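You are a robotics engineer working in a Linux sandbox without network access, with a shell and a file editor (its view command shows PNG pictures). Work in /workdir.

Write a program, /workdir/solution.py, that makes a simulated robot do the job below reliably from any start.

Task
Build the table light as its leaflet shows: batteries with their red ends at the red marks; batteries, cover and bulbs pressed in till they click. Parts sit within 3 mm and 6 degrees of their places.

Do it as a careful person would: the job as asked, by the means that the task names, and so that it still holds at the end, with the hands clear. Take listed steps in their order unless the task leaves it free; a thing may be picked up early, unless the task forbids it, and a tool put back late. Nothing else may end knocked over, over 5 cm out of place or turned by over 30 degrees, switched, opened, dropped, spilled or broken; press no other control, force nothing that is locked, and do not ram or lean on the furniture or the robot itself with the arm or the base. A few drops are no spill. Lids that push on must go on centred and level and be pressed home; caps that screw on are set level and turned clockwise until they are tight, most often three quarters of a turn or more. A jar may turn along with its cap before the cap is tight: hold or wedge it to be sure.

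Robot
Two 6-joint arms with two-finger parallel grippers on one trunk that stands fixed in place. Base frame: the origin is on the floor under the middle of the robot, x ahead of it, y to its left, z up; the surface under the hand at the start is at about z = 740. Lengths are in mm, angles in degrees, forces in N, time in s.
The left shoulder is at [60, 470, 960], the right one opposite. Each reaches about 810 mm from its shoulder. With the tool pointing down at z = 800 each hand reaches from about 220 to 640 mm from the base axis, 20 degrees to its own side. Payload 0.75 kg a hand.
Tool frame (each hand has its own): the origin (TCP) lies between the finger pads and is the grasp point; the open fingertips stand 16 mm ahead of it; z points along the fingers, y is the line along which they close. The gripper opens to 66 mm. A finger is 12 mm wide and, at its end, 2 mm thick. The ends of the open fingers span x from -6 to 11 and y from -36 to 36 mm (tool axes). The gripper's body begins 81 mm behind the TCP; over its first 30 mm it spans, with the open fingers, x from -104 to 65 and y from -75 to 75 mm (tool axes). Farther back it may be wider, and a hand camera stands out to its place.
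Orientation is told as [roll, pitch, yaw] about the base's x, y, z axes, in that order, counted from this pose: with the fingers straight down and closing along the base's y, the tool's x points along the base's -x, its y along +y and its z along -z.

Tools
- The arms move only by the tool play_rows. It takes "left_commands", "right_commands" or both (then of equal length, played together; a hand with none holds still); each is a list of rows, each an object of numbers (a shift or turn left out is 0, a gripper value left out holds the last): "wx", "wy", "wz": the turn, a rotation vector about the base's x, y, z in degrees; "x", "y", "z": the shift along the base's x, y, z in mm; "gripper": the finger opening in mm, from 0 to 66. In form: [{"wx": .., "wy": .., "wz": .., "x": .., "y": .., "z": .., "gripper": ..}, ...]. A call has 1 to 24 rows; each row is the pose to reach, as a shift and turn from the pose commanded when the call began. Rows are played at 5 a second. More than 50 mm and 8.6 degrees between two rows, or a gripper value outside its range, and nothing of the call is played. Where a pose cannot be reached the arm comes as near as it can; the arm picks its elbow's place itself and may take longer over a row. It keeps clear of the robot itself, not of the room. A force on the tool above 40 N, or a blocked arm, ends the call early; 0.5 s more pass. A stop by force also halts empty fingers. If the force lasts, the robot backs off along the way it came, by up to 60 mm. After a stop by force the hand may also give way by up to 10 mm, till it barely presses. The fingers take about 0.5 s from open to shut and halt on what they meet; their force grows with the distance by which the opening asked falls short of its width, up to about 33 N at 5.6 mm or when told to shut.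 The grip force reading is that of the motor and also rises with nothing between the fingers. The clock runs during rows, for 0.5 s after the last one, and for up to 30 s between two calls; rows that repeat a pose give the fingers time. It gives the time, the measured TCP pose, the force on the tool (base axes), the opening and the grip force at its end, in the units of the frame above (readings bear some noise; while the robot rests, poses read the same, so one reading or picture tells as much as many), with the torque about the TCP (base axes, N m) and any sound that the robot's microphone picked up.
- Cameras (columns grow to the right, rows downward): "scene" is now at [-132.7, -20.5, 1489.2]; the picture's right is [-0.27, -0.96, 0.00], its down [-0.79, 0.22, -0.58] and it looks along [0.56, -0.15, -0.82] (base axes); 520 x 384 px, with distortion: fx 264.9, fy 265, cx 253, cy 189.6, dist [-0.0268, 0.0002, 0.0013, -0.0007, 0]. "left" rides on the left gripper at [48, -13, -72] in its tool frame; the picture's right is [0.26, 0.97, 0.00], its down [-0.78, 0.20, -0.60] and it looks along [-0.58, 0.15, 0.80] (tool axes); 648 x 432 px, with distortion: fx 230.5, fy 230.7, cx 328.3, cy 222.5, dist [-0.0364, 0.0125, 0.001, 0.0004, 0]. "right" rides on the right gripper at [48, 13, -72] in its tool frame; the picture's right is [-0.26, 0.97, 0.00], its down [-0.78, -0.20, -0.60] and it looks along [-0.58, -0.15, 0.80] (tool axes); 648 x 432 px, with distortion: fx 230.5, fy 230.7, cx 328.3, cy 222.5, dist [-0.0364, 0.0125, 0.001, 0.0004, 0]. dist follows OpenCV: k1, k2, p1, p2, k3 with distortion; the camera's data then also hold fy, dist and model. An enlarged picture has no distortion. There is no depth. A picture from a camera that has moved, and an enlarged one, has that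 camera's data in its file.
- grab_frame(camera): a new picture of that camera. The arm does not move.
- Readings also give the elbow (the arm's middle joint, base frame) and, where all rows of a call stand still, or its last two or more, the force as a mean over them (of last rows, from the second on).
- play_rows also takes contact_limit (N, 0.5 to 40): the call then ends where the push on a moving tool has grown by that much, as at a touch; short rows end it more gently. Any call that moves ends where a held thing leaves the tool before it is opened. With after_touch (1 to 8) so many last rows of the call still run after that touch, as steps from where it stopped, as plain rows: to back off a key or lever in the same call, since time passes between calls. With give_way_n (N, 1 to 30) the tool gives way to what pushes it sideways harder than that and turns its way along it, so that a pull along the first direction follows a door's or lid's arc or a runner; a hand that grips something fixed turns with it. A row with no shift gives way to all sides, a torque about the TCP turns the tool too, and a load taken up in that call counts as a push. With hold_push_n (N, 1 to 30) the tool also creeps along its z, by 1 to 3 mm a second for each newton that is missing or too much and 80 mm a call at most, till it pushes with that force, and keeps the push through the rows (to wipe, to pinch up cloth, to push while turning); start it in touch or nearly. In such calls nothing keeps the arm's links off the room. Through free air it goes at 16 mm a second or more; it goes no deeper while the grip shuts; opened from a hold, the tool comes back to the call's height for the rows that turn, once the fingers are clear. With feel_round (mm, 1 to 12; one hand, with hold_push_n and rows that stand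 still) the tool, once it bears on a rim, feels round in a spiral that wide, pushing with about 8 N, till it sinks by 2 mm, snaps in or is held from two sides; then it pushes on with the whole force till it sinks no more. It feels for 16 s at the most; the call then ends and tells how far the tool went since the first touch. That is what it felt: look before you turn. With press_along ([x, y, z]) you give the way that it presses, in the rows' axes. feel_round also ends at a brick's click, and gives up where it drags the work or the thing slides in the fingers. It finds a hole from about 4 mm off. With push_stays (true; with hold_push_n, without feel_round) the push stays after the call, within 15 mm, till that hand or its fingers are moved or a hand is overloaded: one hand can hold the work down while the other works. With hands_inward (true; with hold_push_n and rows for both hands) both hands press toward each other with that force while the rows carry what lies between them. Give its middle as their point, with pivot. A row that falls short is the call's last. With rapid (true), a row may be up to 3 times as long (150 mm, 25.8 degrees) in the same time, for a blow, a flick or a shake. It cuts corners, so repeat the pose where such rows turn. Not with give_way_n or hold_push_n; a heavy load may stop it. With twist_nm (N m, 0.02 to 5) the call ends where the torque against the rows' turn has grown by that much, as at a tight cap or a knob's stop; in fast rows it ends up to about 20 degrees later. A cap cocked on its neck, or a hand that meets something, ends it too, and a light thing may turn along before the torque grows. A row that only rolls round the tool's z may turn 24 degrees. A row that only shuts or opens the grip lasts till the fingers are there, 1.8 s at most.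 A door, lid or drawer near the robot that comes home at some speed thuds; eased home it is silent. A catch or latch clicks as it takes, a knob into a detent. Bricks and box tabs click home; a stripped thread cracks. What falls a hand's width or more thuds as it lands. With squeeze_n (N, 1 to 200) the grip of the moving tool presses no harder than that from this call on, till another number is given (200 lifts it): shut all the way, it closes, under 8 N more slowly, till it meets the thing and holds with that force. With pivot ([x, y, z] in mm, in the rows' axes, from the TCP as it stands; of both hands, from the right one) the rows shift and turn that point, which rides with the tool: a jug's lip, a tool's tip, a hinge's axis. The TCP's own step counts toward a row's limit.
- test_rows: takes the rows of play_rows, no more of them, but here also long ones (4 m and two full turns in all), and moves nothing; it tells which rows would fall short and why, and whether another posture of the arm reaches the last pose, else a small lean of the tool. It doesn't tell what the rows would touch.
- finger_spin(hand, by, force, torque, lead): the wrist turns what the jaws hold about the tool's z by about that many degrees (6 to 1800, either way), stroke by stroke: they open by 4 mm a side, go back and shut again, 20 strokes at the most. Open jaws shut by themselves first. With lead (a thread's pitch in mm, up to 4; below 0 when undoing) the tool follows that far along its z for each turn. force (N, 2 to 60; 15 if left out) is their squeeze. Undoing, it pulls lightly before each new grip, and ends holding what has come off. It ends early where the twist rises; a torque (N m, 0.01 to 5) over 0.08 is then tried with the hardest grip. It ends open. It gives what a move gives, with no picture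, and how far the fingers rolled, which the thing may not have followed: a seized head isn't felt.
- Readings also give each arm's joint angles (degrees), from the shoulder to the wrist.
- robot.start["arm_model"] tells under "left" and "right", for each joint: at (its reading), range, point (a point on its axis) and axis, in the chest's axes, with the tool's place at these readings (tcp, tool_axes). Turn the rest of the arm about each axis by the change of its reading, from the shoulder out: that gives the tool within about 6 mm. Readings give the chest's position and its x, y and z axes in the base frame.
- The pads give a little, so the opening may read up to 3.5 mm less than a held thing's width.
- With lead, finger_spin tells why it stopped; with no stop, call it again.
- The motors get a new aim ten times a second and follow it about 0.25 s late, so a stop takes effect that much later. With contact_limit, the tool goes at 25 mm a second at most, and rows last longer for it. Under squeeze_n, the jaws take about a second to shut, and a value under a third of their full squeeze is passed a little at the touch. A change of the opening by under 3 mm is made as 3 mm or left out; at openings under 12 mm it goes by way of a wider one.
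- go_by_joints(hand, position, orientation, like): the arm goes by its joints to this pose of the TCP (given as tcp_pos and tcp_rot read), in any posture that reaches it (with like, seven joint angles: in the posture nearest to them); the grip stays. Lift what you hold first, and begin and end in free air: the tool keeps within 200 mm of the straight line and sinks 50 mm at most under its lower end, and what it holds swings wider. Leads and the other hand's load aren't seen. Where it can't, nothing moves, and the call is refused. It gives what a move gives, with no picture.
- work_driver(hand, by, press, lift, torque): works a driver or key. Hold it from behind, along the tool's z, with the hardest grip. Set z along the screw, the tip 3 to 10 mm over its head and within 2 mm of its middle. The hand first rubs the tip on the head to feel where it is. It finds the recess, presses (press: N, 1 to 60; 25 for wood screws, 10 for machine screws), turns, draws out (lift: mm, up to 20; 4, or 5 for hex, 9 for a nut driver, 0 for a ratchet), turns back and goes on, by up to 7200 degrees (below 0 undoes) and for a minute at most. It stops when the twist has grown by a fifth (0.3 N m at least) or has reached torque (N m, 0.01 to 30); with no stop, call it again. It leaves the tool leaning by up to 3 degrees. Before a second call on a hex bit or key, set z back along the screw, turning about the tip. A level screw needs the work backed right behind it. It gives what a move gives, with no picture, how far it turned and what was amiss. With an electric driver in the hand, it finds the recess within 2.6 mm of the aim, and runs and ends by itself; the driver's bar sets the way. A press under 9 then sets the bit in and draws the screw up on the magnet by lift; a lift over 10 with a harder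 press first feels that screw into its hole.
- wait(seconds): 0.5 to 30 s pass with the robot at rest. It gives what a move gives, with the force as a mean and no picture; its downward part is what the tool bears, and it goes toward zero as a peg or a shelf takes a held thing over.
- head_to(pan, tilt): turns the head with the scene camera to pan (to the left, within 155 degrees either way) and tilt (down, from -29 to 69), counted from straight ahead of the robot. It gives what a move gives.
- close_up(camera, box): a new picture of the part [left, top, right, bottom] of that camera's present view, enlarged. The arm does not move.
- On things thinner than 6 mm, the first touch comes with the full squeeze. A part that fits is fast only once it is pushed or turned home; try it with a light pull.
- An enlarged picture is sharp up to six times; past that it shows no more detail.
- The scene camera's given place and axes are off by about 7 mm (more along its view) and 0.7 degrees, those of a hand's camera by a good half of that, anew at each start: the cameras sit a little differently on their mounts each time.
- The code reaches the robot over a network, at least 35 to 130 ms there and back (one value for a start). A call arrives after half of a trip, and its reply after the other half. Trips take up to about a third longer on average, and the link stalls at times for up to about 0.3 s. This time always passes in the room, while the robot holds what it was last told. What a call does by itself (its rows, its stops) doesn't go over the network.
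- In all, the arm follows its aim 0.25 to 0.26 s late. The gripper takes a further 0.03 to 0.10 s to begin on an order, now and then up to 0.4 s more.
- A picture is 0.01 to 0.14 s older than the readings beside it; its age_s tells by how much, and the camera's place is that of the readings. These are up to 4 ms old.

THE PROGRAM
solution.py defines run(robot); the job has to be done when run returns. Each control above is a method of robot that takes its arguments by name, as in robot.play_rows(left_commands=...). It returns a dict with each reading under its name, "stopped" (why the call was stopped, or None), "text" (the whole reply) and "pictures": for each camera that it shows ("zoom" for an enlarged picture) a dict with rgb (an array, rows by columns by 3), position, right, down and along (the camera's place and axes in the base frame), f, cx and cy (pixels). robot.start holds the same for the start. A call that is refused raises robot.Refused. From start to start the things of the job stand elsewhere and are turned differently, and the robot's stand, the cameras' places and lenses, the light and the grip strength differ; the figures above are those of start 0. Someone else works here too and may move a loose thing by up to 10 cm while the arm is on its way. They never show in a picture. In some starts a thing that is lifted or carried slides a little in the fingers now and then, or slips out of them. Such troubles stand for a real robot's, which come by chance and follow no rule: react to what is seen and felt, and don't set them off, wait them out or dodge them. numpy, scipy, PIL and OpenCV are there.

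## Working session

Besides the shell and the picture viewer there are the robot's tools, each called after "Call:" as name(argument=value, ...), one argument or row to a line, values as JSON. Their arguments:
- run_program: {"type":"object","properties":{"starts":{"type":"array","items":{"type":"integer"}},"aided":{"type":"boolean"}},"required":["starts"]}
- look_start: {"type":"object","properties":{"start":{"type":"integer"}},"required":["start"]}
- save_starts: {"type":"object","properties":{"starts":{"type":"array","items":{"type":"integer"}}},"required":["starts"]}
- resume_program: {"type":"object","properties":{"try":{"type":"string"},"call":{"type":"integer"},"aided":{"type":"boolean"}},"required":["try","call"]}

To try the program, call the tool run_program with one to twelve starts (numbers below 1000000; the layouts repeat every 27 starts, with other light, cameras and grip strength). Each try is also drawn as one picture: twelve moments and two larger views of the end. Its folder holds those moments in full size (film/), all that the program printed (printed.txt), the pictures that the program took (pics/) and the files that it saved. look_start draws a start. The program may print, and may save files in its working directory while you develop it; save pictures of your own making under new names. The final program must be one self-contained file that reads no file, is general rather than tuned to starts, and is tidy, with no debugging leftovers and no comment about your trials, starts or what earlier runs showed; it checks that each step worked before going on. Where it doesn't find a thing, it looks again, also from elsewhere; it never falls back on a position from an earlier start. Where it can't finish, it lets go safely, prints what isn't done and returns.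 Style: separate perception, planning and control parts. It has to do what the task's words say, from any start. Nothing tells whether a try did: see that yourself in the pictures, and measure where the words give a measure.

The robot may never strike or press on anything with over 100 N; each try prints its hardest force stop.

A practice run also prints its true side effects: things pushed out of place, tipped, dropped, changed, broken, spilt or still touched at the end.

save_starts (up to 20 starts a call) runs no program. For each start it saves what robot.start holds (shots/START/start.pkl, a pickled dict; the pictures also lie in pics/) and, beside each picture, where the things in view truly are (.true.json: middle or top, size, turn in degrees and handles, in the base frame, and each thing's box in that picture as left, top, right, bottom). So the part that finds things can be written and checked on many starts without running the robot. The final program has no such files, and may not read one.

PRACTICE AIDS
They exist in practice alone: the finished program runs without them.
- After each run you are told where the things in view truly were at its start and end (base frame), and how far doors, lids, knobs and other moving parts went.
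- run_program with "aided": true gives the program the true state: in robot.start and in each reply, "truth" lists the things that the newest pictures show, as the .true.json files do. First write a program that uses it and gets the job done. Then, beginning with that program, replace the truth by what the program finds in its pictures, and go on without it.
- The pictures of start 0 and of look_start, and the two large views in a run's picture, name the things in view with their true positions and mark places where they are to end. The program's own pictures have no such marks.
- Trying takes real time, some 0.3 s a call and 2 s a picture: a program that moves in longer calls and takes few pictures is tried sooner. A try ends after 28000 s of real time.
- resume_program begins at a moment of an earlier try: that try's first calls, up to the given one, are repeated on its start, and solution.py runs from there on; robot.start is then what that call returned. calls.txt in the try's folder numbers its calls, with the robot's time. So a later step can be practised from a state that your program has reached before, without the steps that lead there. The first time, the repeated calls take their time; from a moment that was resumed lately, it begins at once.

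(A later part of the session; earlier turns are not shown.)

```bash
cd /workdir; cat src/e_track.py src/f_calib.py src/g_eyes.py src/i_gauge.py src/i_world.py
```

```text
# ======================================================================================
# Perception, part 1: matching the edges of known shapes to pictures
# ======================================================================================

BLACK_LEVEL = 14.0


class View:
    """An undistorted picture, the pose T of its camera, and what is known to block its sight.
    Source tells which camera took it, how its arm stood, and where it was said to be."""

    def __init__(self, rgb, f, centre, T, blinds=(), source=None):
        self.rgb, self.f, self.centre, self.T = rgb, f, np.array(centre, float), T
        self.size = np.array(rgb.shape[1::-1])
        self.blinds, self.source = list(blinds), source
        self._blurred = {}

    def blurred(self, stride=1):
        if stride not in self._blurred:
            self._blurred[stride] = cv2.GaussianBlur(self.rgb.astype(np.float32), (0, 0), 0.7 * stride)
        return self._blurred[stride]

    @property
    def eye(self):
        return self.T[:3, 3]

    def project(self, points):
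        local = (np.asarray(points, float) - self.eye) @ self.T[:3, :3]
        return self.f * local[..., :2] / np.maximum(local[..., 2:], 1.0) + self.centre

    def depth(self, points):
        return (np.asarray(points, float) - self.eye) @ self.T[:3, 2]

    def scale(self, point):
        """Pixels to a mm at that point."""
        return self.f / np.maximum(self.depth(point), 15.0)

    def ray(self, pixels):
        xy = (np.asarray(pixels, float) - self.centre) / self.f
        return np.concatenate([xy, np.ones_like(xy[..., :1])], axis=-1) @ self.T[:3, :3].T

    def at_height(self, pixels, z):
        ray = self.ray(pixels)
        return self.eye + ray * (z - self.eye[2]) / np.minimum(ray[..., 2:], -1e-3)

    def shows(self, points, border=3):
        """Whether each point lies in the picture and behind none of the blinds."""
        points = np.atleast_2d(points)
        pixels = self.project(points)
        seen = np.all((pixels > border) & (pixels < self.size - 1 - border), axis=1)
        seen &= self.depth(points) > 15
        local = (points - self.eye) @ self.T[:3, :3]
        for solid in self.blinds:
            seen &= ~solid.hides(local, np.zeros(3), 0.0)
        return seen


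def hidden(points, eye, things, swell=0.4):
    """Whether any of the things stands between each point and the eye."""
    out = np.zeros(len(points), bool)
    if len(points):
        way = unit(points - eye)
        for thing in things:
            back = inv(thing.T)
            to_it = thing.centre - eye
            near = np.linalg.norm(np.cross(way, to_it), axis=1) < thing.reach + 1
            if near.any():
                local, local_eye = apply(back, points[near]), apply(back, eye)
                for solid in thing.shape.solids:
                    out[near] |= solid.hides(local, local_eye, swell)
    return out


def visible_edges(view, shape, T, others=()):
    """The edge samples of a shape at pose T that the view should show, in the base frame."""
    rows = shape.edges(apply(inv(T), view.eye))
    rows[:, :9] = (rows[:, :9].reshape(-1, 3) @ T[:3, :3].T).reshape(-1, 9)
    rows[:, :3] += T[:3, 3]
    rows = rows[view.shows(rows[:, :3])] if len(rows) else rows
    return rows[~hidden(rows[:, :3], view.eye, others, -0.2)]


def edge_pixels(view, rows):
    """Each sample's pixel, and its normal in the picture, pointing into the thing."""
    pixels = view.project(rows[:, :3])
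    along = unit(view.project(rows[:, :3] + 0.1 * rows[:, 3:6]) - pixels)
    normal = np.c_[-along[:, 1], along[:, 0]]
    out = view.project(rows[:, :3] + 0.1 * rows[:, 6:9]) - pixels
    return pixels, normal * np.where((normal * out).sum(axis=1, keepdims=True) > 0, -1, 1)


def edge_strength(change, tints):
    """How well changes of log colour (samples x places x 3) agree with the samples' tints."""
    grey = change.mean(axis=-1, keepdims=True)
    size = np.sqrt(0.5 * grey[..., 0] ** 2 + 2.0 * ((change - grey) ** 2).sum(axis=-1))
    signed = np.einsum("nkc,nc->nk", change, tints.astype(np.float32))
    return np.where(tints.any(axis=1)[:, None], signed, size)


def sample(image, pixels):
    pixels = pixels.astype(np.float32)
    return cv2.remap(image, pixels[..., 0], pixels[..., 1], cv2.INTER_LINEAR,
                     borderMode=cv2.BORDER_REPLICATE)


def find_edges(view, rows, span):
    """Seeks each sample's edge within span pixels along its normal.
    Gives the pixels, the normals, the offsets found and their weights (0 for none)."""
    stride = 1 if span <= 7 else 2 if span <= 16 else 4
    span /= stride
    pixels, normal = edge_pixels(view, rows)
    steps = np.arange(-int(span) - 3, int(span) + 4, dtype=np.float32)
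    line = pixels[:, None] + stride * steps[None, :, None] * normal[:, None]
    aside = 1.2 * stride * np.c_[-normal[:, 1], normal[:, 0]][:, None]
    colour = sum(sample(view.blurred(stride), line + k * aside) for k in (-1, 0, 1)) / 3
    change = colour[:, 2:] - colour[:, :-2]
    level = cv2.blur(colour, (5, 1), borderType=cv2.BORDER_REPLICATE)[:, 1:-1] + BLACK_LEVEL
    strength = np.maximum(edge_strength(change / level, rows[:, 9:]), 0.0)
    here = strength[:, 2:-2]
    peak = (here >= strength[:, 1:-3]) & (here > strength[:, 3:-1]) & (here > 0.04)
    merit = peak * here / (here + 0.15)
    best = (merit * np.exp(-0.5 * (steps[3:-3] / (0.9 * span)) ** 2)).argmax(axis=1)
    each, around = np.arange(len(rows)), np.arange(-2, 3)
    near = change[each[:, None], best[:, None] + 2 + around]
    mass = np.maximum(np.einsum("nkc,nc->nk", near, near[:, 2]), 0.0) ** 3 + 1e-6
    offset = steps[3:-3][best] + mass @ around / mass.sum(axis=1)
    return pixels, normal, stride * offset, merit[each, best]


def edge_terms(view, rows, span, centre):
    """How each sample's offset depends on a twist about centre, the offsets, and their weights.
    The edges are sought within span mm, and offsets are told as shares of that."""
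    span = max(2.0, span * view.scale(centre))
    pixels, normal, offset, merit = find_edges(view, rows, span)
    slope = np.c_[normal, -((pixels - view.centre) * normal).sum(axis=1) / view.f]
    slope = slope @ view.T[:3, :3].T * view.scale(rows[:, :3])[:, None] / span
    return np.c_[slope, np.radians(np.cross(rows[:, :3] - centre, slope))], offset / span, merit


class Fit:
    """The outcome of an alignment: the pose T, the information on its twist about centre,
    and what share of how many edge samples were found where they belong."""

    def __init__(self, T, centre, info, share, count):
        self.T, self.centre, self.info, self.share, self.count = T, centre, info, share, count


def align(thing, views, others, doubt, reach, start=None):
    """Moves a thing's edges onto those in the views, from up to reach mm away.
    Doubt is the covariance of its twist about its centre; start is a better first guess."""
    centre, prior = thing.centre, np.linalg.inv(doubt)
    twist = np.zeros(6) if start is None else twist_between(thing.T, start, centre)
    finest = max(0.6, 2.0 / max(view.scale(centre) for view in views))
    rounds = 1 + int(np.ceil(np.log(max(reach / finest, 1.0)) / 0.5))
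    info, share, count = np.zeros((6, 6)), 0.0, 0
    for span in [*np.geomspace(max(reach, finest), finest, rounds), finest]:
        T = twist_pose(twist, centre) @ thing.T
        seen = [(view, visible_edges(view, thing.shape, T, others)) for view in views]
        terms = [edge_terms(view, rows, span, centre + twist[:3]) for view, rows in seen if len(rows)]
        if not terms:
            return Fit(thing.T, centre, np.zeros((6, 6)), 0.0, 0)
        J, offset, merit = (np.concatenate(part) for part in zip(*terms))
        step = np.zeros(6)
        for width in (1.0, 0.6, 0.4, 0.35):
            weight = 2.5 * merit / (1 + ((offset - J @ step) / width) ** 2) ** 2
            info = J.T @ (weight[:, None] * J)
            step = np.linalg.solve(info + prior, J.T @ (weight * offset) - prior @ twist)
        twist = np.r_[twist[:3] + step[:3], rotvec(rot(step[3:]) @ rot(twist[3:]))]
        count = len(offset)
        share = float(np.mean((merit > 0) & (np.abs(offset - J @ step) < 0.65)))
    return Fit(twist_pose(twist, centre) @ thing.T, centre + twist[:3], info, share, count)


def spread(*sizes):
    """The covariance that goes with these standard deviations."""
    return np.diag(np.array(sizes, float) ** 2)


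def slide(view, rows, radius, blur, most=150):
    """Tries the edge samples at all shifts within radius pixels, on the picture blurred by so
    many pixels. Gives the best score (about 0 to 1) and its shift."""
    if len(rows) < 12:
        return 0.0, np.zeros(2)
    rows = rows[::1 + len(rows) // most]
    pixels, normal = edge_pixels(view, rows)
    lo = np.clip(pixels.min(axis=0) - radius - 4 * blur, 0, view.size - 8).astype(int)
    hi = np.clip(pixels.max(axis=0) + radius + 4 * blur, lo + 8, view.size).astype(int)
    shrink = max(1, int(blur / 1.5))
    part = cv2.resize(view.blurred()[lo[1]:hi[1], lo[0]:hi[0]], None, fx=1 / shrink, fy=1 / shrink,
                      interpolation=cv2.INTER_AREA)
    part = cv2.GaussianBlur(np.log(part + BLACK_LEVEL), (0, 0), 0.85 * blur / shrink)
    k = int(np.ceil(radius / blur))
    shifts = np.mgrid[-k:k + 1, -k:k + 1].reshape(2, -1).T * blur
    shifts = shifts[np.linalg.norm(shifts, axis=1) <= radius + 0.5 * blur]
    places = (pixels[:, None] + shifts - lo + 0.5) / shrink - 0.5
    dx, dy = (sample(cv2.Sobel(part, cv2.CV_32F, *order, scale=0.375 * blur / shrink), places)
              for order in ((1, 0), (0, 1)))
    nx, ny = normal.astype(np.float32).T[:, :, None, None]
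    across = edge_strength(dx * nx + dy * ny, rows[:, 9:])
    along = np.abs(edge_strength(dy * nx - dx * ny, rows[:, 9:]))
    strength = np.maximum(across - along, 0.0)
    score = (strength / (strength + 0.12)).mean(axis=0)
    return float(score.max()), shifts[score.argmax()]


def slide_pose(view, thing, T, others, radius, blur):
    """The score and the pose of a thing that is slid across the line of sight by up to radius mm."""
    centre = apply(T, thing.middle)
    scale = view.scale(centre)
    rows = visible_edges(view, thing.shape, T, others)
    score, shift = slide(view, rows, radius * scale, max(1.0, blur * scale))
    swing = np.cross(unit(centre - view.eye), unit(view.ray(view.project(centre) + shift)))
    return score, twist_pose(np.r_[0, 0, 0, np.degrees(swing)], view.eye) @ T


def track(thing, views, others, doubt):
    """Finds a thing near where it is believed to be; the first view gives the rough place."""
    sight = unit(thing.centre - views[0].eye)
    across = np.eye(3) - np.outer(sight, sight)
    radius = 2.5 * np.sqrt(np.linalg.eigvalsh(across @ doubt[:3, :3] @ across)[-1])
    swing = np.radians(2 * np.sqrt(np.linalg.eigvalsh(doubt[3:, 3:])[-1])) * thing.reach
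    blur = max(radius / 12, 0.8)
    start = slide_pose(views[0], thing, thing.T, others, radius, blur)[1] if radius > 3 else None
    return align(thing, views, others, doubt, max(3.0, 2 * blur, min(swing / 2, 9.0)), start)


# ======================================================================================
# Perception, part 2: where the arms and cameras truly are
# ======================================================================================

CAMERA_NOISE = {"scene": spread(0.3, 0.3, 0.3, 0.02, 0.02, 0.02),
                "left": spread(0.7, 0.7, 0.7, 0.2, 0.2, 0.2),
                "right": spread(0.7, 0.7, 0.7, 0.2, 0.2, 0.2)}
SHAPE_NOISE = spread(0.2, 0.2, 0.3, 0.1, 0.1, 0.1)


def lever(frm, to):
    """Turns a twist about one point into the same twist about another."""
    M = np.eye(6)
    M[:3, 3:] = np.radians(np.cross(np.eye(3), to - frm)).T
    return M


def flat_pose(x, y, yaw, z=TABLE_Z):
    return pose(about(2, yaw), np.stack(np.broadcast_arrays(x, y, z), axis=-1))


def flat_place(T):
    return np.array([T[0, 3], T[1, 3], np.degrees(np.arctan2(T[1, 0], T[0, 0]))])


class Calibration:
    """Least squares over sightings of the big flat things. The unknowns are each arm's joint
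    offsets and camera mount, the scene camera's pose, and x, y and yaw of each of those things."""

    def __init__(self):
        self.slot, self.value, self.prior, self.sizes = {}, np.zeros(0), np.zeros(0), np.zeros(0)
        self.cov, self.sightings, self.mounts = np.zeros((0, 0)), [], {}
        for hand in SIDE:
            self._add(hand, np.zeros(12), [2.2] * 6 + [2.5, 2.5, 5.5] + [0.3] * 3)
        self._add("scene", np.zeros(6), [6, 6, 12, 0.7, 0.7, 0.7])

    def _add(self, name, value, sizes):
        self.slot[name] = slice(len(self.value), len(self.value) + len(value))
        self.value, self.prior = np.r_[self.value, value], np.r_[self.prior, value]
        self.sizes = np.r_[self.sizes, sizes]
        self.cov = block_diag(self.cov, spread(*sizes))

    def add_landmark(self, name, T):
        self._add(name, flat_place(T), [20, 20, 4])

    def landmark(self, name):
        return flat_pose(*self.value[self.slot[name]])

    def offsets(self, hand):
        return self.value[self.slot[hand]][:6]

    def mount_error(self, hand):
        error = self.value[self.slot[hand]][6:]
        return pose(rot(error[3:]), error[:3])

    def camera(self, source):
        """The true pose of the camera that took a picture."""
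        name, q, said = source
        if name == "scene":
            return twist_pose(self.value[self.slot[name]], said[:3, 3]) @ said
        return (forward(name, q + self.offsets(name)) @ inv(forward(name, q)) @ said
                @ self.mount_error(name))

    def _slope(self, source, centre, landmark=None):
        """How the unknowns move a thing as that camera would place it, less its own motion;
        and the covariance of what they leave unexplained."""
        name, q, _ = source
        T, J = self.camera(source), np.zeros((6, len(self.value)))
        from_eye = lever(T[:3, 3], centre)
        if name == "scene":
            J[:, self.slot[name]] = from_eye
        else:
            J[:, self.slot[name]] = np.c_[jacobian(name, q + self.offsets(name), centre),
                                          from_eye @ block_diag(T[:3, :3], T[:3, :3])]
        if landmark:
            J[:, self.slot[landmark]] = -lever(self.landmark(landmark)[:3, 3], centre)[:, [0, 1, 5]]
        return J, from_eye @ CAMERA_NOISE[name] @ from_eye.T + SHAPE_NOISE

    def doubt(self, source, centre, landmark=None):
        """The covariance of the twist by which a thing at centre may seem displaced."""
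        J, noise = self._slope(source, centre, landmark)
        return J @ self.cov @ J.T + noise

    def gain(self, source, centre, landmark):
        """How much a sighting of the landmark from there would tell."""
        J, noise = self._slope(source, centre, landmark)
        return np.linalg.slogdet(np.eye(6) + np.linalg.solve(2 * noise, J @ self.cov @ J.T))[1]

    def sight(self, view, landmark, fit):
        back = inv(view.T)
        self.sightings.append((view.source, landmark, back @ fit.T, apply(back, fit.centre), fit.info))

    def sight_fingers(self, hand, said_mount, fit):
        """Takes in where a hand's own fingers show, with its camera at said_mount."""
        seen = inv(said_mount) @ inv(fit.T) @ said_mount
        back = block_diag(said_mount[:3, :3], said_mount[:3, :3])
        J = lever(said_mount[:3, 3], fit.centre) @ back
        info = np.linalg.solve(np.eye(6) + fit.info @ SHAPE_NOISE, fit.info)
        self.mounts[hand] = (np.r_[seen[:3, 3], rotvec(seen[:3, :3])], J.T @ info @ J)

    def solve(self, rounds=4):
        for _ in range(rounds):
            info = np.diag(self.sizes ** -2.0)
            pull = info @ (self.prior - self.value)
            for hand, (error, weight) in self.mounts.items():
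                own = slice(self.slot[hand].start + 6, self.slot[hand].stop)
                info[own, own] += weight
                pull[own] += weight @ (error - self.value[own])
            for sighting in self.sightings:
                J, weight, miss = self._term(*sighting)
                info += J.T @ weight @ J
                pull -= J.T @ weight @ miss
            self.cov = np.linalg.inv(info)
            self.value = self.value + self.cov @ pull

    def _term(self, source, landmark, seen, centre, info):
        T = self.camera(source)
        centre = apply(T, centre)
        J, noise = self._slope(source, centre, landmark)
        miss = twist_between(self.landmark(landmark), T @ seen, centre)
        weight = np.linalg.solve(np.eye(6) + info @ noise, info)
        surprise = miss @ np.linalg.solve(np.eye(6) + weight @ J @ self.cov @ J.T, weight) @ miss
        return J, weight / (1 + surprise / 25), miss


# ======================================================================================
# Perception, part 3: taking pictures
# ======================================================================================

OVERVIEW_FOCAL = 1300.0
# The bench as rows of (x range, y range, height), for the scene camera to cover.
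OVERVIEW_ROWS = [((170, 420), (-580, 540), 750), ((420, 760), (-640, 560), 750)]


def said_pose(picture):
    U, _, V = np.linalg.svd(np.c_[picture["right"], picture["down"], picture["along"]])
    return pose(U @ V, picture["position"])


def pixel_of(lens, slopes):
    """Where rays (x/z, y/z) fall in a camera's plain picture."""
    k = np.r_[lens.get("dist", np.zeros(5))]
    r2 = (slopes ** 2).sum(axis=-1, keepdims=True)
    return lens["f"] * slopes * (1 + k[0] * r2 + k[1] * r2 ** 2) + (lens["cx"], lens["cy"])


def slopes_to(T, points):
    local = apply(inv(T), points)
    return local[..., :2] / np.maximum(local[..., 2:], 10.0)


class Eyes:
    """Turns the cameras' pictures into calibrated views."""

    def __init__(self, robot, calibration):
        self.robot, self.calibration = robot, calibration
        self.lens = robot.start["pictures"]

    def _close_up(self, camera, middle, width):
        """An enlargement of so many pixels' width round the middle."""
        size = np.array(self.lens[camera]["rgb"].shape[1::-1])
        box = np.round(size * np.clip(width / size[0], 1 / 6, 1.0)).astype(int)
        corner = np.clip(np.round(middle - box / 2), 0, size - box).astype(int)
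        reply = self.robot.close_up(camera=camera, box=[*corner.tolist(), *(corner + box).tolist()])
        return reply["pictures"]["zoom"]

    def _close_up_of(self, camera, T, points, least):
        lens = self.lens[camera]
        size = np.array(lens["rgb"].shape[1::-1])
        pixels = np.clip(pixel_of(lens, np.clip(slopes_to(T, points), -2, 2)), 0, size)
        lo, hi = pixels.min(axis=0), pixels.max(axis=0)
        return self._close_up(camera, (lo + hi) / 2, max(((hi - lo) / size).max(), least) * size[0])

    def _view(self, picture, name, q=None, blinds=()):
        source = (name, q, said_pose(picture))
        return View(picture["rgb"], picture["f"], (picture["cx"], picture["cy"]),
                    self.calibration.camera(source), blinds, source)

    def from_hand(self, arm, points, least=0.3):
        """A view from the hand that just holds the points, and at least that share of the field."""
        picture = self._close_up_of(arm.hand, arm.tool @ arm.mount, points, least)
        arm.q = sharpened(arm.hand, arm.q, said_pose(picture) @ inv(arm.said_mount))
        return self._view(picture, arm.hand, arm.q, finger_blinds(arm.mount, arm.width))

    def from_head(self, points):
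        T = self.calibration.camera(("scene", None, said_pose(self.whole)))
        return self._view(self._close_up_of("scene", T, points, 0.0), "scene")

    def aim_head(self, pan, tilt):
        self.robot.head_to(pan=pan, tilt=tilt)
        self.whole = self.robot.grab_frame(camera="scene")["pictures"]["scene"]

    def overview(self):
        """The whole bench, stitched from enlargements of the scene camera's picture."""
        width = self.whole["rgb"].shape[1] * self.whole["f"] / OVERVIEW_FOCAL
        tiles = []
        for xs, ys, z in OVERVIEW_ROWS:
            corners = [(x, y, z) for x in xs for y in ys]
            pixels = pixel_of(self.whole, slopes_to(said_pose(self.whole), corners))
            lo, hi = pixels.min(axis=0), pixels.max(axis=0)
            count = int(np.ceil((hi[0] - lo[0]) / (0.93 * width)))
            for u in np.linspace(lo[0] + width / 2, hi[0] - width / 2, count):
                tiles.append(self._close_up("scene", np.array([u, (lo[1] + hi[1]) / 2]), width))
        return self._view(stitch(tiles, self.whole), "scene")


def stitch(tiles, whole):
    """One picture from enlargements of the whole one, each brought to the whole one's colours."""
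    spans = [(np.array([[0, 0], tile["rgb"].shape[1::-1]]) - (tile["cx"], tile["cy"])) / tile["f"]
             for tile in tiles]
    lo, hi = np.min(spans, axis=(0, 1)), np.max(spans, axis=(0, 1))
    size, centre = tuple(((hi - lo) * OVERVIEW_FOCAL).astype(int).tolist()), -lo * OVERVIEW_FOCAL
    rgb = np.zeros((size[1], size[0], 3), np.uint8)
    for tile, span in zip(tiles, spans):
        (u0, v0), (u1, v1) = np.maximum(np.round(pixel_of(whole, span)), 0).astype(int)
        gain = whole["rgb"][v0:v1, u0:u1].mean(axis=(0, 1)) / tile["rgb"].mean(axis=(0, 1))
        k = OVERVIEW_FOCAL / tile["f"]
        M = np.c_[k * np.eye(2), centre - k * np.array([tile["cx"], tile["cy"]])]
        inside = cv2.warpAffine(np.full(tile["rgb"].shape[:2], 255, np.uint8), M, size) == 255
        rgb[inside] = cv2.warpAffine(np.clip(tile["rgb"] * gain, 0, 255), M, size)[inside]
    return dict(tiles[0], rgb=rgb, f=OVERVIEW_FOCAL, cx=centre[0], cy=centre[1])


# ======================================================================================
# Perception, part 6: measuring a known thing from close by
# ======================================================================================

GRIP_PLAY = spread(2.5, 0.5, 2.5, 3, 9, 2)  # how a part may sit between the pads, in the tool's axes


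def likeness_of(part, view, bench):
    """How well a part's colours show in the view where it is believed to be; 1 is usual."""
    if part.name not in KINDS:
        return 1.0
    kind = KINDS[part.name]
    stencil = next(stencil for stencil in kind.stencils if stencil.shape is part.shape)
    painting = Painting(view, *bench.swatches(), (bench.tray, bench.base, bench.leaflet))
    for other in bench.parts:
        if other is not part and view.depth(other.centre) < view.depth(part.centre):
            painting.blank(other)
    return stencil.likeness([painting], part.T[None, :3, 3], part.T[None, :3, 2])[0] / kind.usual


def gauge_loose(part, view, bench):
    """Sets a loose part's pose by a close view, and tells whether it is there."""
    others = bench.sight_blockers(but=part)
    fit = track(part, [view], others, spread(4, 4, 2, 6, 6, 6))
    part.T = fit.T
    if part.name in KINDS:
        fit = refit(part, [view], others, spread(2, 2, 1.5, 5, 5, 5))
        part.T = fit.T
    likeness = likeness_of(part, view, bench)
    note('loose', view, [part], others, share=fit.share, n=fit.count, like=likeness)  #D
    return fit.count > 15 and fit.share > 0.45 and likeness * fit.share > 0.3


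def gauge_held(part, view, tool, others, play=GRIP_PLAY):
    """The fit of a part that is believed to sit between the pads of the tool."""
    pads = apply(tool, (PAD_X, 0, 10))
    J = lever(pads, part.centre) @ block_diag(tool[:3, :3], tool[:3, :3])
    doubt, best = J @ play @ J.T, None
    for swing in (0, -14, 14, -30, 30):
        start = twist_pose(np.r_[0, 0, 0, swing * tool[:3, 1]], pads) @ part.T
        for reach in (3.0, 7.0):
            fit = align(part, [view], others, doubt, reach, start)
            best = fit if best is None or fit.share > best.share + 0.03 else best
            if best.share > 0.78:
                return best
    return best


def gauge_guide(guide, view, others):
    """The fit of the thing that a part is to go on or into."""
    sway = 1.5 if guide.name == "stem" else 0.6
    fit = track(guide, [view], others, spread(4, 4, 2.5, sway, sway, 2))
    return align(guide, [view], others, spread(5, 5, 3, sway, sway, 2), 1.5, fit.T)


def like(shape, T, near):
    """Of the poses in which a part looks as it does at T, the one closest to near."""
    if isinstance(shape, Turned):
        return pose(rot(turn_between(near[:3, 2], T[:3, 2])) @ near[:3, :3], T[:3, 3])
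    return T if T[:3, 0] @ near[:3, 0] > 0 else T @ pose(about(2, 180.0))


class Seat:
    """A part's place on the base. Coming down, the part meets its guide at entry mm above it and
    may meet other things from clear mm on; it sits on the base, or on the part in another seat."""

    def __init__(self, name, shape, T, entry, clear=None, clicks=False, on=None):
        self.name, self.shape, self.T, self.clicks, self.on = name, shape, T, clicks, on
        self.entry, self.clear, self.part = entry, clear or entry, None


def building_steps(colours, lengths):
    """The leaflet's steps in their order, each a list of seats."""
    batteries = [Seat("battery", BATTERY, on_axis(bay - (BATTERY.length / 2, 0, 0), (1, 0, 0)), 9.0, clicks=True)
                 for bay in BAYS]
    cover = Seat("cover", COVER, pose(p=(0, HOLDER_Y, BOARD_TOP)), 17.0, clicks=True)
    stems = [Seat("stem", STEMS[length], pose(p=hole - PEG * UP), PEG) for hole, length in zip(HOLES, lengths)]
    tops = [shifted(stem.T, stem.shape.length * UP) for stem in stems]
    bulbs = [Seat("bulb", BULB, shifted(top, -PIN * UP), PIN, clicks=True, on=stem)
             for top, stem in zip(tops, stems)]
    shades = [Seat(colour + " shade", SHADES[colour], shifted(top, -DISH_BELOW_TOP * UP), 7.0,
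                   clear=DISH_BELOW_TOP + BULB.length - PIN, on=stem)
              for colour, top, stem in zip(colours, tops, stems)]
    return [batteries, [cover], stems, bulbs, shades]


class Bench:
    """What is known to be where."""

    def __init__(self, base, tray, mat, leaflet):
        self.base, self.tray, self.mat, self.leaflet = base, tray, mat, leaflet
        self.parts, self.clutter, self.seats = [], [], []

    @property
    def loose(self):
        return [part for part in self.parts if all(seat.part is not part for seat in self.seats)]

    def move_base(self, T):
        motion = flat_pose(*flat_place(T)) @ inv(self.base.T)
        for thing in [self.base] + [seat.part for seat in self.seats if seat.part]:
            thing.T = motion @ thing.T

    def seat(self, part, seat):
        seat.part = part
        if seat.name == "cover":
            self.base.shape = COVERED_BASE
            self.parts = self.loose

    def settle(self, part):
        """Sets a part that is seen just over or under what it rests on onto that; gives by how much
        it was seen higher."""
        corners = apply(part.T, part.corners)
        over = (corners[:, 2] - self.floor(corners)).min()
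        over = over if abs(over) < 4 else 0.0
        part.T = shifted(part.T, -over * UP)
        return over

    def missing(self):
        """How many parts of each kind are needed and not known."""
        names = [seat.name for seat in self.seats if seat.part is None]
        loose = [part.name for part in self.loose]
        return {name: names.count(name) - loose.count(name) for name in names
                if names.count(name) > loose.count(name)}

    def holds(self, point):
        """Whether a part could have got to that point."""
        return self.mat.centre[1] - 260 < point[1] < self.tray.centre[1] + 320 and on_bench(point)

    def sight_blockers(self, but=None):
        return [thing for thing in (self.base, self.tray, *self.parts) if thing is not but]

    def obstacles(self, but=None):
        return [TABLE, TRUNK, self.mat, self.leaflet, *self.clutter, *self.sight_blockers(but)]

    def floor(self, points):
        """The height of the table, or of the mat, rack or base on it, at each point."""
        height = np.zeros(points.shape[:-1])
        for thing in (self.mat, self.tray, self.base):
            local = apply(inv(thing.T), points)[..., :2]
            for xs, ys, zs in thing.shape.bounds:
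                over = np.all((local > (xs[0], ys[0])) & (local < (xs[1], ys[1])), axis=-1)
                height = np.maximum(height, over * zs[1])
        return TABLE_Z + height

    def swatches(self):
        """Points all over the bench, and the colours that they have when they are bare."""
        lo, hi = self.mat.centre - 170, self.tray.centre + 170
        points = np.array([(x, y, 0.0) for x in np.arange(lo[0], hi[0], 12) for y in np.arange(lo[1], hi[1], 12)])
        points[:, 2] = self.floor(points)
        known = {0: PAINTS["wood"][0], MAT_TOP: PAINTS["mat"][0], BOARD_TOP: PAINTS["walnut"][0]}
        colours = np.array([known.get(z - TABLE_Z, (1.05, 0.87, 0.62)) for z in points[:, 2]])
        return points, colours
```

```bash
cd /workdir; cat src/j_room.py src/k_plan.py
```

```text
# ======================================================================================
# Planning, part 1: the room, and ways through it
# ======================================================================================

FAR = 40.0
HAND_PAD = 6.0
WRIST_RADIUS = 36.0
TRANSIT_ROOM = 18.0


def block(name, xs, ys, zs, T=np.eye(4), berth=0.0, care=1.0):
    return Thing(name, Blocks([], plain=[(xs, ys, zs)]), T, berth, care)


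TABLE = block("table", (-200, 1200), (-1200, 1200), (TABLE_Z - 100, TABLE_Z), berth=-1.5, care=0.3)
TRUNK = block("trunk", (-300, 181), (-620, 620), (700, 858), berth=1.0, care=0.3)


def arm_points(arm, postures, opening, load=None):
    """Points over the hand, its wrist and a load (given in the tool frame) for each posture,
    and how far each point is to stay from things."""
    elbow, wrist, _, T = links(arm.hand, postures + arm.offsets)
    skin = gripper_skin(opening)
    pads = np.r_[np.zeros(2 * len(FINGER_SKIN)), np.full(len(HAND_SKIN), HAND_PAD)]
    if load is not None:
        skin, pads = np.vstack([skin, load]), np.r_[pads, np.zeros(len(load))]
    forearm = wrist[:, None] + np.linspace(0, 0.6, 6)[:, None] * (elbow - wrist)[:, None]
    return np.concatenate([apply(T, skin), forearm], axis=1), np.r_[pads, np.full(6, WRIST_RADIUS)]


def gaps(points, pads, things):
    """For each set of points and each thing, the room between them beyond the thing's berth."""
    room = np.full((len(points), len(things)), FAR)
    lo, hi = points.min(axis=1) - WRIST_RADIUS, points.max(axis=1) + WRIST_RADIUS
    for k, thing in enumerate(things):
        corners = apply(thing.T, thing.corners)
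        near_lo, near_hi = corners.min(axis=0) - FAR - thing.berth, corners.max(axis=0) + FAR + thing.berth
        sets = np.flatnonzero(np.all((hi > near_lo) & (lo < near_hi), axis=1))
        if len(sets):
            part = points[sets]
            i, j = np.nonzero(np.all((part > near_lo) & (part < near_hi), axis=2))
            np.minimum.at(room[:, k], sets[i], thing.distance(part[i, j]) - pads[j] - thing.berth)
    return room


def arm_gaps(arm, postures, opening, things, load=None):
    """The gaps of the hand in each posture. The robot keeps clear of its trunk by its own
    readings, so that gap is also taken as the robot reckons it."""
    room = gaps(*arm_points(arm, postures, opening, load), things)
    if TRUNK in things:
        said = apply(forward(arm.hand, postures), gripper_skin(opening)[..., ::3, :])
        k = things.index(TRUNK)
        room[:, k] = np.minimum(room[:, k], gaps(said, np.full(said.shape[1], 3.0), [TRUNK])[:, 0])
    return room


def crowding(room, things):
    """What it costs to come so near to the things; without bound where one would be touched."""
    care = np.array([thing.care for thing in things])
    cost = (care * np.exp(-np.maximum(room, 0) / 5.0)).sum(axis=1)
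    return np.where(room.min(axis=1) < 0, np.inf, cost)


def in_steps(hand, postures, mm, degrees):
    """The path through the postures, straight in the joints, cut into steps no longer than given."""
    path = [np.asarray(postures[0], float)]
    for a, b in zip(postures, postures[1:]):
        fine = np.linspace(a, b, 41)
        T = forward(hand, fine)
        shift = np.linalg.norm(np.diff(T[:, :3, 3], axis=0), axis=1) / mm
        trace = np.einsum("nij,nij->n", T[1:, :3, :3], T[:-1, :3, :3])
        turn = np.degrees(np.arccos(np.clip((trace - 1) / 2, -1, 1))) / degrees
        swing = np.abs(b - a).max() / 40 / (1.5 * degrees)
        done = np.r_[0, np.cumsum(np.maximum(np.maximum(shift, turn), swing) + 1e-9)]
        marks = np.linspace(0, done[-1], int(np.ceil(done[-1])) + 1)[1:]
        path += [a + (b - a) * share for share in np.interp(marks, done, np.linspace(0, 1, 41))]


def raised(arm, q, height):
    """The posture with the tool so much higher, drawn in if the arm is too short for that."""
    T = arm.tool_at(q)
    inward = unit((SHOULDER[arm.hand] - T[:3, 3]) * [1, 1, 0])
    for share in (0.0, 0.25, 0.5, -0.3):
        higher = arm.posture_for(shifted(T, height * (UP + share * inward)))
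        if joint_room(higher) > -3 and np.abs(higher - q).max() < 20 + 0.25 * height:
            return higher
    return q - [0, height / 9, 0, 0, 0, 0]


def route(arm, goal, things, opening, load=None):
    """Postures that lead from the arm's to the goal, and the least room along them."""
    def room_along(postures):
        path = in_steps(arm.hand, postures, 12, 4)
        return arm_gaps(arm, path, opening, things, load).min(axis=1), path

    start, best = arm.q, (-np.inf, None)
    ends = arm_gaps(arm, np.array([start, goal]), opening, things, load).min(axis=1)
    lifts = [(0, 0), (0, 50), (50, 0), (50, 50), (50, 110), (110, 50), (110, 110), (180, 180)]
    ways = [[start, raised(arm, start, a), raised(arm, goal, b), goal] for a, b in lifts]
    ways.append([start, raised(arm, start, 130), READY, raised(arm, goal, 130), goal])
    for way in ways:
        way = [q for i, q in enumerate(way) if i == 0 or np.abs(q - way[i - 1]).max() > 0.05]
        if len(way) < 2:
            return [goal], ends.min()
        room, path = room_along(way)
        gone = np.r_[0, np.cumsum(np.linalg.norm(np.diff(forward(arm.hand, path)[:, :3, 3], axis=0), axis=1))]
        wanted = np.minimum(ends[0] + 0.12 * gone, ends[1] + 0.12 * (gone[-1] - gone)) - 2
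        spare = (room - np.minimum(wanted, TRANSIT_ROOM)).min()
        if spare > best[0]:
            best = (spare, way[1:], room.min())
        if spare >= 0:
            break
    return best[1:]


def viewpoints(arm, target, distance, direction, lean):
    """Postures from which the hand's camera sees the target from about that direction."""
    sight = unit([-0.2, -0.05 * SIDE[arm.hand], 1.0])
    swing = np.cross(-UP, unit(direction))
    toward = rot(unit(swing) * angle_between(-UP, direction))
    R = np.array([toward @ rot(tilt * about(2, around)[0]) @ about(2, roll) @ TOOL_DOWN
                  for tilt in np.linspace(0, lean, 3) for around in range(0, 360, 45 if tilt else 360)
                  for roll in range(0, 360, 24)])
    q = arm.posture_for(pose(R, target - R @ (arm.mount[:3, 3] + distance * sight)))
    return q[joint_room(q) > 6]


def in_sight(arm, postures, points, opening):
    """For each posture, which of the points the hand's camera sees past its fingers."""
    local = apply(inv(arm.tool_at(postures) @ arm.mount), points)
    slopes = local[..., :2] / np.maximum(local[..., 2:], 1.0)
    seen = (np.abs(slopes[..., 0]) < 0.95) & (slopes[..., 1] > -0.93) & (slopes[..., 1] < 0.4)
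    for blind in finger_blinds(arm.mount, opening):
        seen[seen] = ~blind.hides(local[seen], np.zeros(3), 0.0)
    return seen


# ======================================================================================
# Planning, part 2: how to hold a part, and with which arm to move it
# ======================================================================================

HOVER = 45.0
RELEASE_GAP = 3.0
PICK_GAPS = {6.0: 0.0, 3.0: 0.4, 1.5: 1.4}  # room beside each pad, and what it costs
RELAY_COST = 2.5
FULL_SQUEEZE = 200.0


class Grip:
    """A way to hold a part: the tool's pose T in its frame, and the width between the pads."""

    def __init__(self, T, width, squeeze, cost):
        self.T, self.width, self.squeeze, self.cost = T, width, squeeze, cost


def grips_across(width, spot, depth, squeeze, costs):
    """Grips along the part's y, one for each tilt; at a tilt above 0 the camera is low. The pads
    meet the spot depth mm ahead of the TCP, a thin part that lies with their lower corner."""
    grips = []
    for tilt, cost in costs.items():
        R = about(1, -tilt) @ TOOL_DOWN
        corner = 2.6 * np.sign(tilt) * np.cos(np.radians(tilt)) * (abs(tilt) > 35 and width < 20)
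        grips.append(Grip(pose(R, spot - R @ (PAD_X - corner, 0, depth)), width, squeeze, cost))
    return grips


def grips_endwise(length, depth, squeeze, cost):
    turns = [np.array([[0, 0, 1], [side, 0, 0], [0, side, 0]]) for side in (-1, 1)]
    return [Grip(pose(R, length / 2 * UP - R @ (PAD_X, 0, depth)), length, squeeze, cost) for R in turns]


def either_way(costs, extra=0.0):
    return {side * tilt: cost + extra * (side < 0) for tilt, cost in costs.items() for side in (1, -1)}


def grips_for(thing):
    if thing.name == "stem":
        dish = thing.shape.length - 16.5
        return (grips_across(39.0, dish * UP, 8.0, FULL_SQUEEZE, {
                    5: 0.4, 15: 0.1, 25: 0, 35: 0.1, 43: 0.3, 50: 0.4, 57: 0.5, 65: 0.8, 75: 1.1, 90: 1.2,
                    -15: 1.0, -55: 1.2, -65: 1.2, -75: 1.3, -90: 1.3})
                + grips_across(14.8, (PEG + dish) / 2 * UP, 10.0, FULL_SQUEEZE,
                               either_way({75: 1.3, 90: 1.2, 105: 1.2, 120: 1.3, 135: 1.5})))
    if thing.name == "bulb":
        return (grips_across(14.6, 24 * UP, 11.2, FULL_SQUEEZE, {
                    10: 0, 30: 0, 45: 0.2, 55: 0, 62: 0.05, 70: 0.2, 80: 0.5, 90: 0.9, -45: 0.7, -60: 0.6,
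                    -70: 0.7, -80: 0.9, -90: 0.9, **either_way({105: 1, 120: 1, 135: 1.2})})
                + grips_endwise(BULB.length, 12.5, 12, 1.0))
    if thing.name == "battery":
        return (grips_across(14.2, 25 * UP, 11.2, FULL_SQUEEZE,
                             either_way({90 + lean: (lean / 45) ** 2 for lean in range(-50, 51, 10)}))
                + grips_endwise(BATTERY.length, 12.0, 20, 0.5))
    if thing.name == "cover":
        return grips_across(29.0, 13 * UP, 9.0, FULL_SQUEEZE, {tilt: (tilt / 45) ** 2 for tilt in range(-45, 46, 9)})
    if thing.name == "base":
        return [grip for x in (0, -49, 49) for grip in grips_across(
            21.9, np.array([x, HOLDER_Y, 37]), 13.0, FULL_SQUEEZE,
            {tilt: (tilt / 60) ** 2 + abs(x) / 40 for tilt in range(-50, 51, 10)})]
    return grips_across(37.5, 28 * UP, 9.0, 12, {
        0: 0.1, 10: 0, 20: 0, 30: 0.15, 40: 0.4, 50: 0.7, 65: 1.2, 80: 1.6, -12: 0.4, -25: 0.7, -40: 1.0})


def spins(shape, step):
    """The turns about its z that leave a part looking the same."""
    return pose(about(2, np.arange(0, 360, step if isinstance(shape, Turned) else 180)))


def levelled(shape, T):
    """The pose of a part that looks as it does at T, with its y level if it is round."""
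    if not isinstance(shape, Turned):
        return T
    return on_axis(T[:3, 3], T[:3, 2]) @ pose(about(2, np.degrees(np.arctan2(T[1, 2], T[0, 2]))))


def lying(shape):
    """The pose in which a round part lies on the plane z = 0, its middle over the origin."""
    z, r = np.array([spot for profile, _ in shape.pieces for spot in profile], float).T
    rise = np.radians(np.arange(0, 25, 0.25))[:, None]
    heights = (r * np.cos(rise) - (z - shape.length / 2) * np.sin(rise)).max(axis=1)
    axis = np.array([np.cos(rise[heights.argmin(), 0]), 0, np.sin(rise[heights.argmin(), 0])])
    return on_axis(heights.min() * UP - shape.length / 2 * axis, axis)


def strain(q):
    """What it costs to work in a posture: near its limits an arm is hard to set finely."""
    room = np.minimum(q - JOINT_LOW, JOINT_HIGH - q)
    cost = np.exp(-np.maximum(room, 0) / 7).sum(axis=-1) + 0.25 * (q[..., 3] / 90) ** 2
    return np.where(room.min(axis=-1) > 2, cost, np.inf)


def way_in(T):
    """The way up from tool poses that keeps a part midway between the fingers."""
    across = T[..., :3, 1]
    return unit(UP - across * across[..., 2:])


def pose_costs(arm, tools, openings, things=None, hover=HOVER, leeway=0.0):
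    """What it costs to come down to each tool pose from hover mm above. The room counts only
    where things are given, and is taken as larger by the leeway."""
    costs = np.full(tools.shape[:-2], np.inf)
    level = (np.abs(tools[..., 2, 1]) < 0.55) & (tools[..., 2, 2] < 0.05)
    tools, openings = tools[level], np.broadcast_to(openings, level.shape)[level]
    low, high = (arm.posture_for(shifted(tools, height * way_in(tools))) for height in (0, hover))
    cost = 2 * tools[:, 2, 1] ** 2 + (strain(low) + strain(high)) / 2
    cost[np.abs(high - low).max(axis=1) > 14 + hover / 4] = np.inf
    for share in (0, 0.25, 0.55, 1) if things else ():
        left = np.flatnonzero(np.isfinite(cost))
        if len(left):
            room = arm_gaps(arm, low[left] + share * (high - low)[left], openings[left], things)
            cost[left] += crowding(room + leeway, things) / (1 + 6 * share)
    costs[level] = cost
    return costs


class Reach:
    """For each grip of a part at the pose T: an arm's best tool pose there, the opening, and the
    cost. Gaps tell what each room beside the pads costs."""

    def __init__(self, arm, shape, T, grips, gaps, things, hover=HOVER, leeway=0.0):
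        tools = levelled(shape, T) @ spins(shape, 10) @ np.array([grip.T for grip in grips])[:, None]
        self.costs, self.openings = np.full(len(grips), np.inf), np.zeros(len(grips))
        self.tools = tools[:, 0].copy()
        for gap, extra in gaps.items():
            openings = np.minimum(np.array([grip.width for grip in grips]) + 2 * gap, FULL_OPENING)
            asked = np.flatnonzero(self.costs > extra + 0.4)
            costs = pose_costs(arm, tools[asked], openings[asked, None], things, hover, leeway) + extra
            for i, cost in zip(asked, costs):
                if cost.min() < self.costs[i]:
                    self.costs[i], self.tools[i], self.openings[i] = cost.min(), tools[i, cost.argmin()], openings[i]


class Spot:
    """Where to put a part: a pose, the thing whose sight guides it there, if any, and the heights
    as for a seat."""

    def __init__(self, T, guide=None, entry=0.0, clear=0.0, seat=None):
        self.T, self.guide, self.entry, self.clear, self.seat = T, guide, entry, clear, seat
        self.hover = clear + 28.0


class Move:
    """A part's way to a spot: the arm, its grip, and the tool's pose and opening at the pick.
    Onward tells what each grip in each arm would cost from there on."""

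    def __init__(self, cost, arm, part, grip, tool, opening, spot, onward):
        self.cost, self.arm, self.part, self.spot, self.onward = cost, arm, part, spot, onward
        self.grip, self.tool, self.opening = grip, tool, opening


class Planner:
    """Chooses arms, grips and spots."""

    def __init__(self, arms, bench):
        self.arms, self.bench = list(arms), bench

    def spot_of(self, seat):
        guide = seat.on.part if seat.on else self.bench.base
        return Spot(self.bench.base.T @ seat.T, guide, seat.entry, seat.clear, seat)

    def picks(self, arm, part, leeway=0.0):
        return Reach(arm, part.shape, part.T, grips_for(part), PICK_GAPS, self.bench.obstacles(but=part),
                     leeway=leeway)

    def puts(self, arm, part, spot, grips=None, leeway=0.0):
        return Reach(arm, part.shape, spot.T, grips or grips_for(part), {RELEASE_GAP: 0.0},
                     self.bench.obstacles(but=part), spot.hover, leeway)

    def _move(self, part, picks, onward, spot):
        """The cheapest move, from each arm's picks and what each grip in each arm costs further on."""
        grips = grips_for(part)
        costs = np.array([pick.costs for pick in picks]) + onward + [grip.cost for grip in grips]
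        a, g = np.unravel_index(costs.argmin(), costs.shape)
        return Move(costs[a, g], self.arms[a], part, grips[g], picks[a].tools[g], picks[a].openings[g], spot,
                    onward)

    def revised(self, move):
        """The move, suited to where its part is now seen; it keeps its grip if it can."""
        for leeway in (0.0, 2.5):
            picks = [self.picks(arm, move.part, leeway) for arm in self.arms]
            for pick in picks:
                pick.costs += 0.02 * np.minimum([np.linalg.norm(twist_between(move.tool, T)) for T in pick.tools], 50)
            better = self._move(move.part, picks, move.onward, move.spot)
            if np.isfinite(better.cost):
                return better
        return None

    def look_posture(self, move):
        """A posture near the pick from which the part shows well."""
        arm, part, things = move.arm, move.part, self.bench.obstacles()
        hover = shifted(move.tool, HOVER * way_in(move.tool))
        tools = np.array([hover] + [shifted(move.tool @ pose(p=(-x, 0, -z)), up * UP)
                                    for x in (-12, 8, 28) for z in (25, 45, 70) for up in (10, 35)])
        q = arm.posture_for(tools)
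        room = arm_gaps(arm, q, FULL_OPENING, things).min(axis=1)
        others = self.bench.sight_blockers(but=part)
        shown = np.array([len(visible_edges(arm.view_from(T), part.shape, part.T, others)) for T in tools])
        score = shown / max(shown.max(), 1) - np.linalg.norm(tools[:, :3, 3] - hover[:3, 3], axis=1) / 250
        score -= np.maximum(8 - room, 0) / 5 + np.maximum(3 - joint_room(q), 0)
        return q[score.argmax()]

    def next_move(self, seats, leeway=0.0):
        """The next move toward filling the seats, low ones first; None if there is none. The
        parts are shared out so that all seats together cost least."""
        parts = [part for part in self.bench.loose if any(part.shape is seat.shape for seat in seats)]
        picks = {part: [self.picks(arm, part, leeway) for arm in self.arms] for part in parts}
        moves, ends = {}, {}
        for seat in seats:
            spot = self.spot_of(seat)
            for part in (part for part in parts if part.shape is seat.shape):
                if seat not in ends:
                    ends[seat] = np.array([self.puts(arm, part, spot, leeway=leeway).costs for arm in self.arms])
                moves[part, seat] = self._move(part, picks[part], ends[seat], spot)
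        costs = np.array([[min(moves[part, seat].cost, 9) if (part, seat) in moves else 99 for seat in seats]
                          for part in parts]).reshape(len(parts), len(seats))
        pairs = [(parts[i], seats[k]) for i, k in zip(*linear_sum_assignment(costs)) if costs[i, k] < 99]
        pairs.sort(key=lambda pair: min(moves[pair].cost, 9) + apply(pair[1].T, pair[0].corners)[:, 2].max() / 6)
        for part, seat in pairs:
            options = [moves[part, seat]]
            if options[0].cost > 1.5 * RELAY_COST:
                options.append(self.relay(part, picks[part], ends[seat]))
            best = min(options, key=lambda move: move.cost)
            if np.isfinite(best.cost):
                return best
        return None

    def resting_spots(self, part):
        """Free places where the part can wait: holes of the racks, and level ground."""
        bench, spots = self.bench, []
        others = [thing for thing in bench.obstacles(but=part) if thing not in (TABLE, bench.mat, bench.tray)]
        holes, depth = {"stem": (RACK_HOLES, PEG), "bulb": (SMALL_RACK_HOLES, PIN)}.get(part.name, ([], 0))
        for hole in holes:
            hole = apply(bench.tray.T, hole)
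            if all(other.distance(hole + [[0, 0, 5], [0, 0, 45]]).min() > 22 for other in others):
                spots.append(Spot(pose(p=hole - depth * UP), bench.tray, depth, depth))
        upright = part.name == "cover" or "shade" in part.name
        front = bench.tray.centre[0] - 165
        places = np.array([(x, y, yaw) for x in np.arange(front + 25, front + 330, 30)
                           for y in np.arange(bench.mat.centre[1] - 90, bench.tray.centre[1] + 160, 30)
                           for yaw in range(0, 1 if "shade" in part.name else 180 if upright else 360, 45)])
        at_rest = np.eye(4) if upright else lying(part.shape)
        corners = apply(at_rest, part.corners)
        lo, hi = corners.min(axis=0) - 12, corners.max(axis=0) + 12
        ground = np.array([(x, y, 0.0) for x in np.linspace(lo[0], hi[0], 8) for y in np.linspace(lo[1], hi[1], 4)])
        points = apply(flat_pose(*places.T), ground)
        floor = bench.floor(points)
        points[..., 2] = floor + 8
        free = (np.ptp(floor, axis=1) == 0) & (floor[:, 0] <= TABLE_Z + MAT_TOP) & (points[..., 0].min(axis=1) > front)
        free &= gaps(points, np.zeros(len(ground)), others).min(axis=1) > 8
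        return spots + [Spot(T) for T in flat_pose(*places[free].T, floor[free, 0]) @ at_rest]

    def relay(self, part, picks, ends):
        """The first move of the cheapest way over one or two resting spots, given what each grip in
        each arm costs at the end. A spot's room is reckoned only once the way leads over it."""
        grips, rests = grips_for(part), self.resting_spots(part)
        own = np.array([grip.cost for grip in grips])
        first = np.array([pick.costs for pick in picks]) + own
        if not (rests and np.isfinite(first).any() and np.isfinite(ends).any()):
            return self._move(part, picks, np.inf, None)
        holds = spins(part.shape, 30) @ np.array([grip.T for grip in grips])[:, None]
        there = np.array([[pose_costs(arm, rest.T @ holds, 0.0).min(axis=1) for arm in self.arms] for rest in rests])
        there, known = there + 0.5, np.zeros(len(rests), bool)
        for attempt in range(60):
            doubt = np.where(known, 0.0, attempt / 30)
            last = (there + own + ends).min(axis=(1, 2)) + RELAY_COST + doubt
            hops = there + last[:, None, None]
            onward = (there + own + np.minimum(ends, hops.min(axis=0))).reshape(len(rests), -1)
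            totals = (there + first).min(axis=(1, 2)) + onward.min(axis=1) + doubt
            i = totals.argmin()
            a, g = np.unravel_index(onward[i].argmin(), ends.shape)
            way = [i] if ends[a, g] <= hops[:, a, g].min() else [i, hops[:, a, g].argmin()]
            if not np.isfinite(totals[i]) or known[way].all():
                return self._move(part, picks, there[i] + onward[i].min() + RELAY_COST, rests[i])
            for k in (k for k in way if not known[k]):
                there[k], known[k] = [self.puts(arm, part, rests[k]).costs for arm in self.arms], True
        return self._move(part, picks, np.inf, None)

    def clearing_move(self, part):
        """A move that takes the part well away from where it is, or None."""
        picks = [self.picks(arm, part) for arm in self.arms]
        rests = [rest for rest in self.resting_spots(part) if np.linalg.norm(rest.T[:2, 3] - part.centre[:2]) > 110]
        rests.sort(key=lambda rest: (rest.guide is None, np.linalg.norm(rest.T[:2, 3] - part.centre[:2])))
        moves = [self._move(part, picks, [self.puts(arm, part, rest).costs for arm in self.arms], rest)
                 for rest in rests[:5] + rests[5:200:13]]
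        return min((move for move in moves if np.isfinite(move.cost)), key=lambda move: move.cost, default=None)

    def in_the_way(self, parts):
        """The loose parts that stand near these, the nearest first."""
        near = {other: min(np.linalg.norm((other.centre - part.centre)[:2]) - other.middle[2] for part in parts)
                for other in self.bench.loose if other not in parts}
        return sorted((other for other in near if near[other] < 70), key=near.get)

    def base_cost(self, places, seats):
        """How hard the seats would be to fill with the base at each of the places."""
        total = np.zeros(len(places))
        for seat in seats:
            grips = [grip for grip in grips_for(seat) if grip.cost < (0.4 if seat.name == "stem" else 0.9)
                     and grip.width < 45 and (seat.name != "bulb" or grip.T[2, 2] > -0.6)]
            local = levelled(seat.shape, seat.T) @ spins(seat.shape, 30) @ np.array([grip.T for grip in grips])[:, None]
            own = np.repeat([grip.cost for grip in grips], local.shape[1])
            local = local.reshape(-1, 4, 4)
            level = (np.abs(local[:, 2, 1]) < 0.1) & (local[:, 2, 2] < 0)
            tools, costs = places[:, None] @ local[level], [np.full(len(places), 8.0)]
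            for arm in self.arms:
                cost = strain(arm.posture_for(shifted(tools, 20 * UP))) + own[level]
                cost[apply(tools, HAND_CORNERS)[..., 0].min(axis=-1) < 190] = np.inf
                nearer = "right" if seat.name == "cover" or "shade" in seat.name else "left"
                costs.append(np.sort(cost, axis=1)[:, :2].clip(0, 5).mean(axis=1) + RELAY_COST * (arm.hand != nearer))
            total += np.min(costs, axis=0)
        return total

    def base_fits(self, places, margin):
        """Whether the base, at each of the places, stays so far from the other things."""
        bench = self.bench
        rim = np.vstack([outline_edges((-125, 125), (-55, 55), z, ANY, 8)[:, :3] for z in (5, 28)])
        things = [bench.tray, bench.mat, bench.leaflet, *bench.loose]
        points = apply(places, rim)
        return ((gaps(points, np.zeros(len(rim)), things).min(axis=1) > margin)
                & (points[..., 0].min(axis=1) > max(bench.tray.centre[0] - 190, 215)))

    def best_drag(self, least_gain):
        """The arm, its grip and the base's poses for a drag that eases the job, or None."""
        bench, grips = self.bench, grips_for(self.bench.base)
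        seats = [seat for seat in bench.seats if seat.part is None]
        here = flat_place(bench.base.T)
        middle = (bench.tray.centre[1] + bench.mat.centre[1]) / 2
        places = np.array([(x, y, here[2] + turn) for x in np.arange(330, max(here[0], 450) + 1, 24)
                           for y in middle + np.arange(-100, 101, 20) for turn in range(-90, 91, 15)])
        places = places[self.base_fits(flat_pose(*places.T), 9)]
        effort = np.linalg.norm((places - here) / (200, 200, 45), axis=1)
        costs = self.base_cost(flat_pose(*places.T), seats) + effort
        limit = self.base_cost(bench.base.T[None], seats)[0] - least_gain
        flipped = pose(about(2, 180.0), (2 * PAD_X, 0, 0))
        grips += [Grip(grip.T @ flipped, grip.width, grip.squeeze, grip.cost) for grip in grips]
        holds = np.array([grip.T for grip in grips])
        things = bench.obstacles(but=bench.base)
        snug = next((gap for gap in (4, 0) if self.base_fits(bench.base.T[None], gap)[0]), -3)
        for i in np.argsort(costs)[:150]:
            if costs[i] > limit:
                break
            for turn_from in (0.0, 0.5):
                share = np.linspace(0, 1, 13)[:, None]
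                share = np.c_[share, share, np.clip((share - turn_from) / (1 - turn_from), 0, 1)]
                path = flat_pose(*(here + share * (places[i] - here)).T)
                if not self.base_fits(path[1:], snug).all():
                    continue
                for arm in self.arms:
                    tools = path[None, ::3] @ holds[:, None]
                    cost = pose_costs(arm, tools, grips[0].width + 10, things)
                    smooth = np.abs(np.diff(arm.posture_for(tools), axis=1)).max(axis=(1, 2)) < 45
                    cost = np.where(smooth, cost.max(axis=1), np.inf) + [grip.cost for grip in grips]
                    if np.isfinite(cost.min()):
                        return arm, grips[cost.argmin()], path
        return None
```

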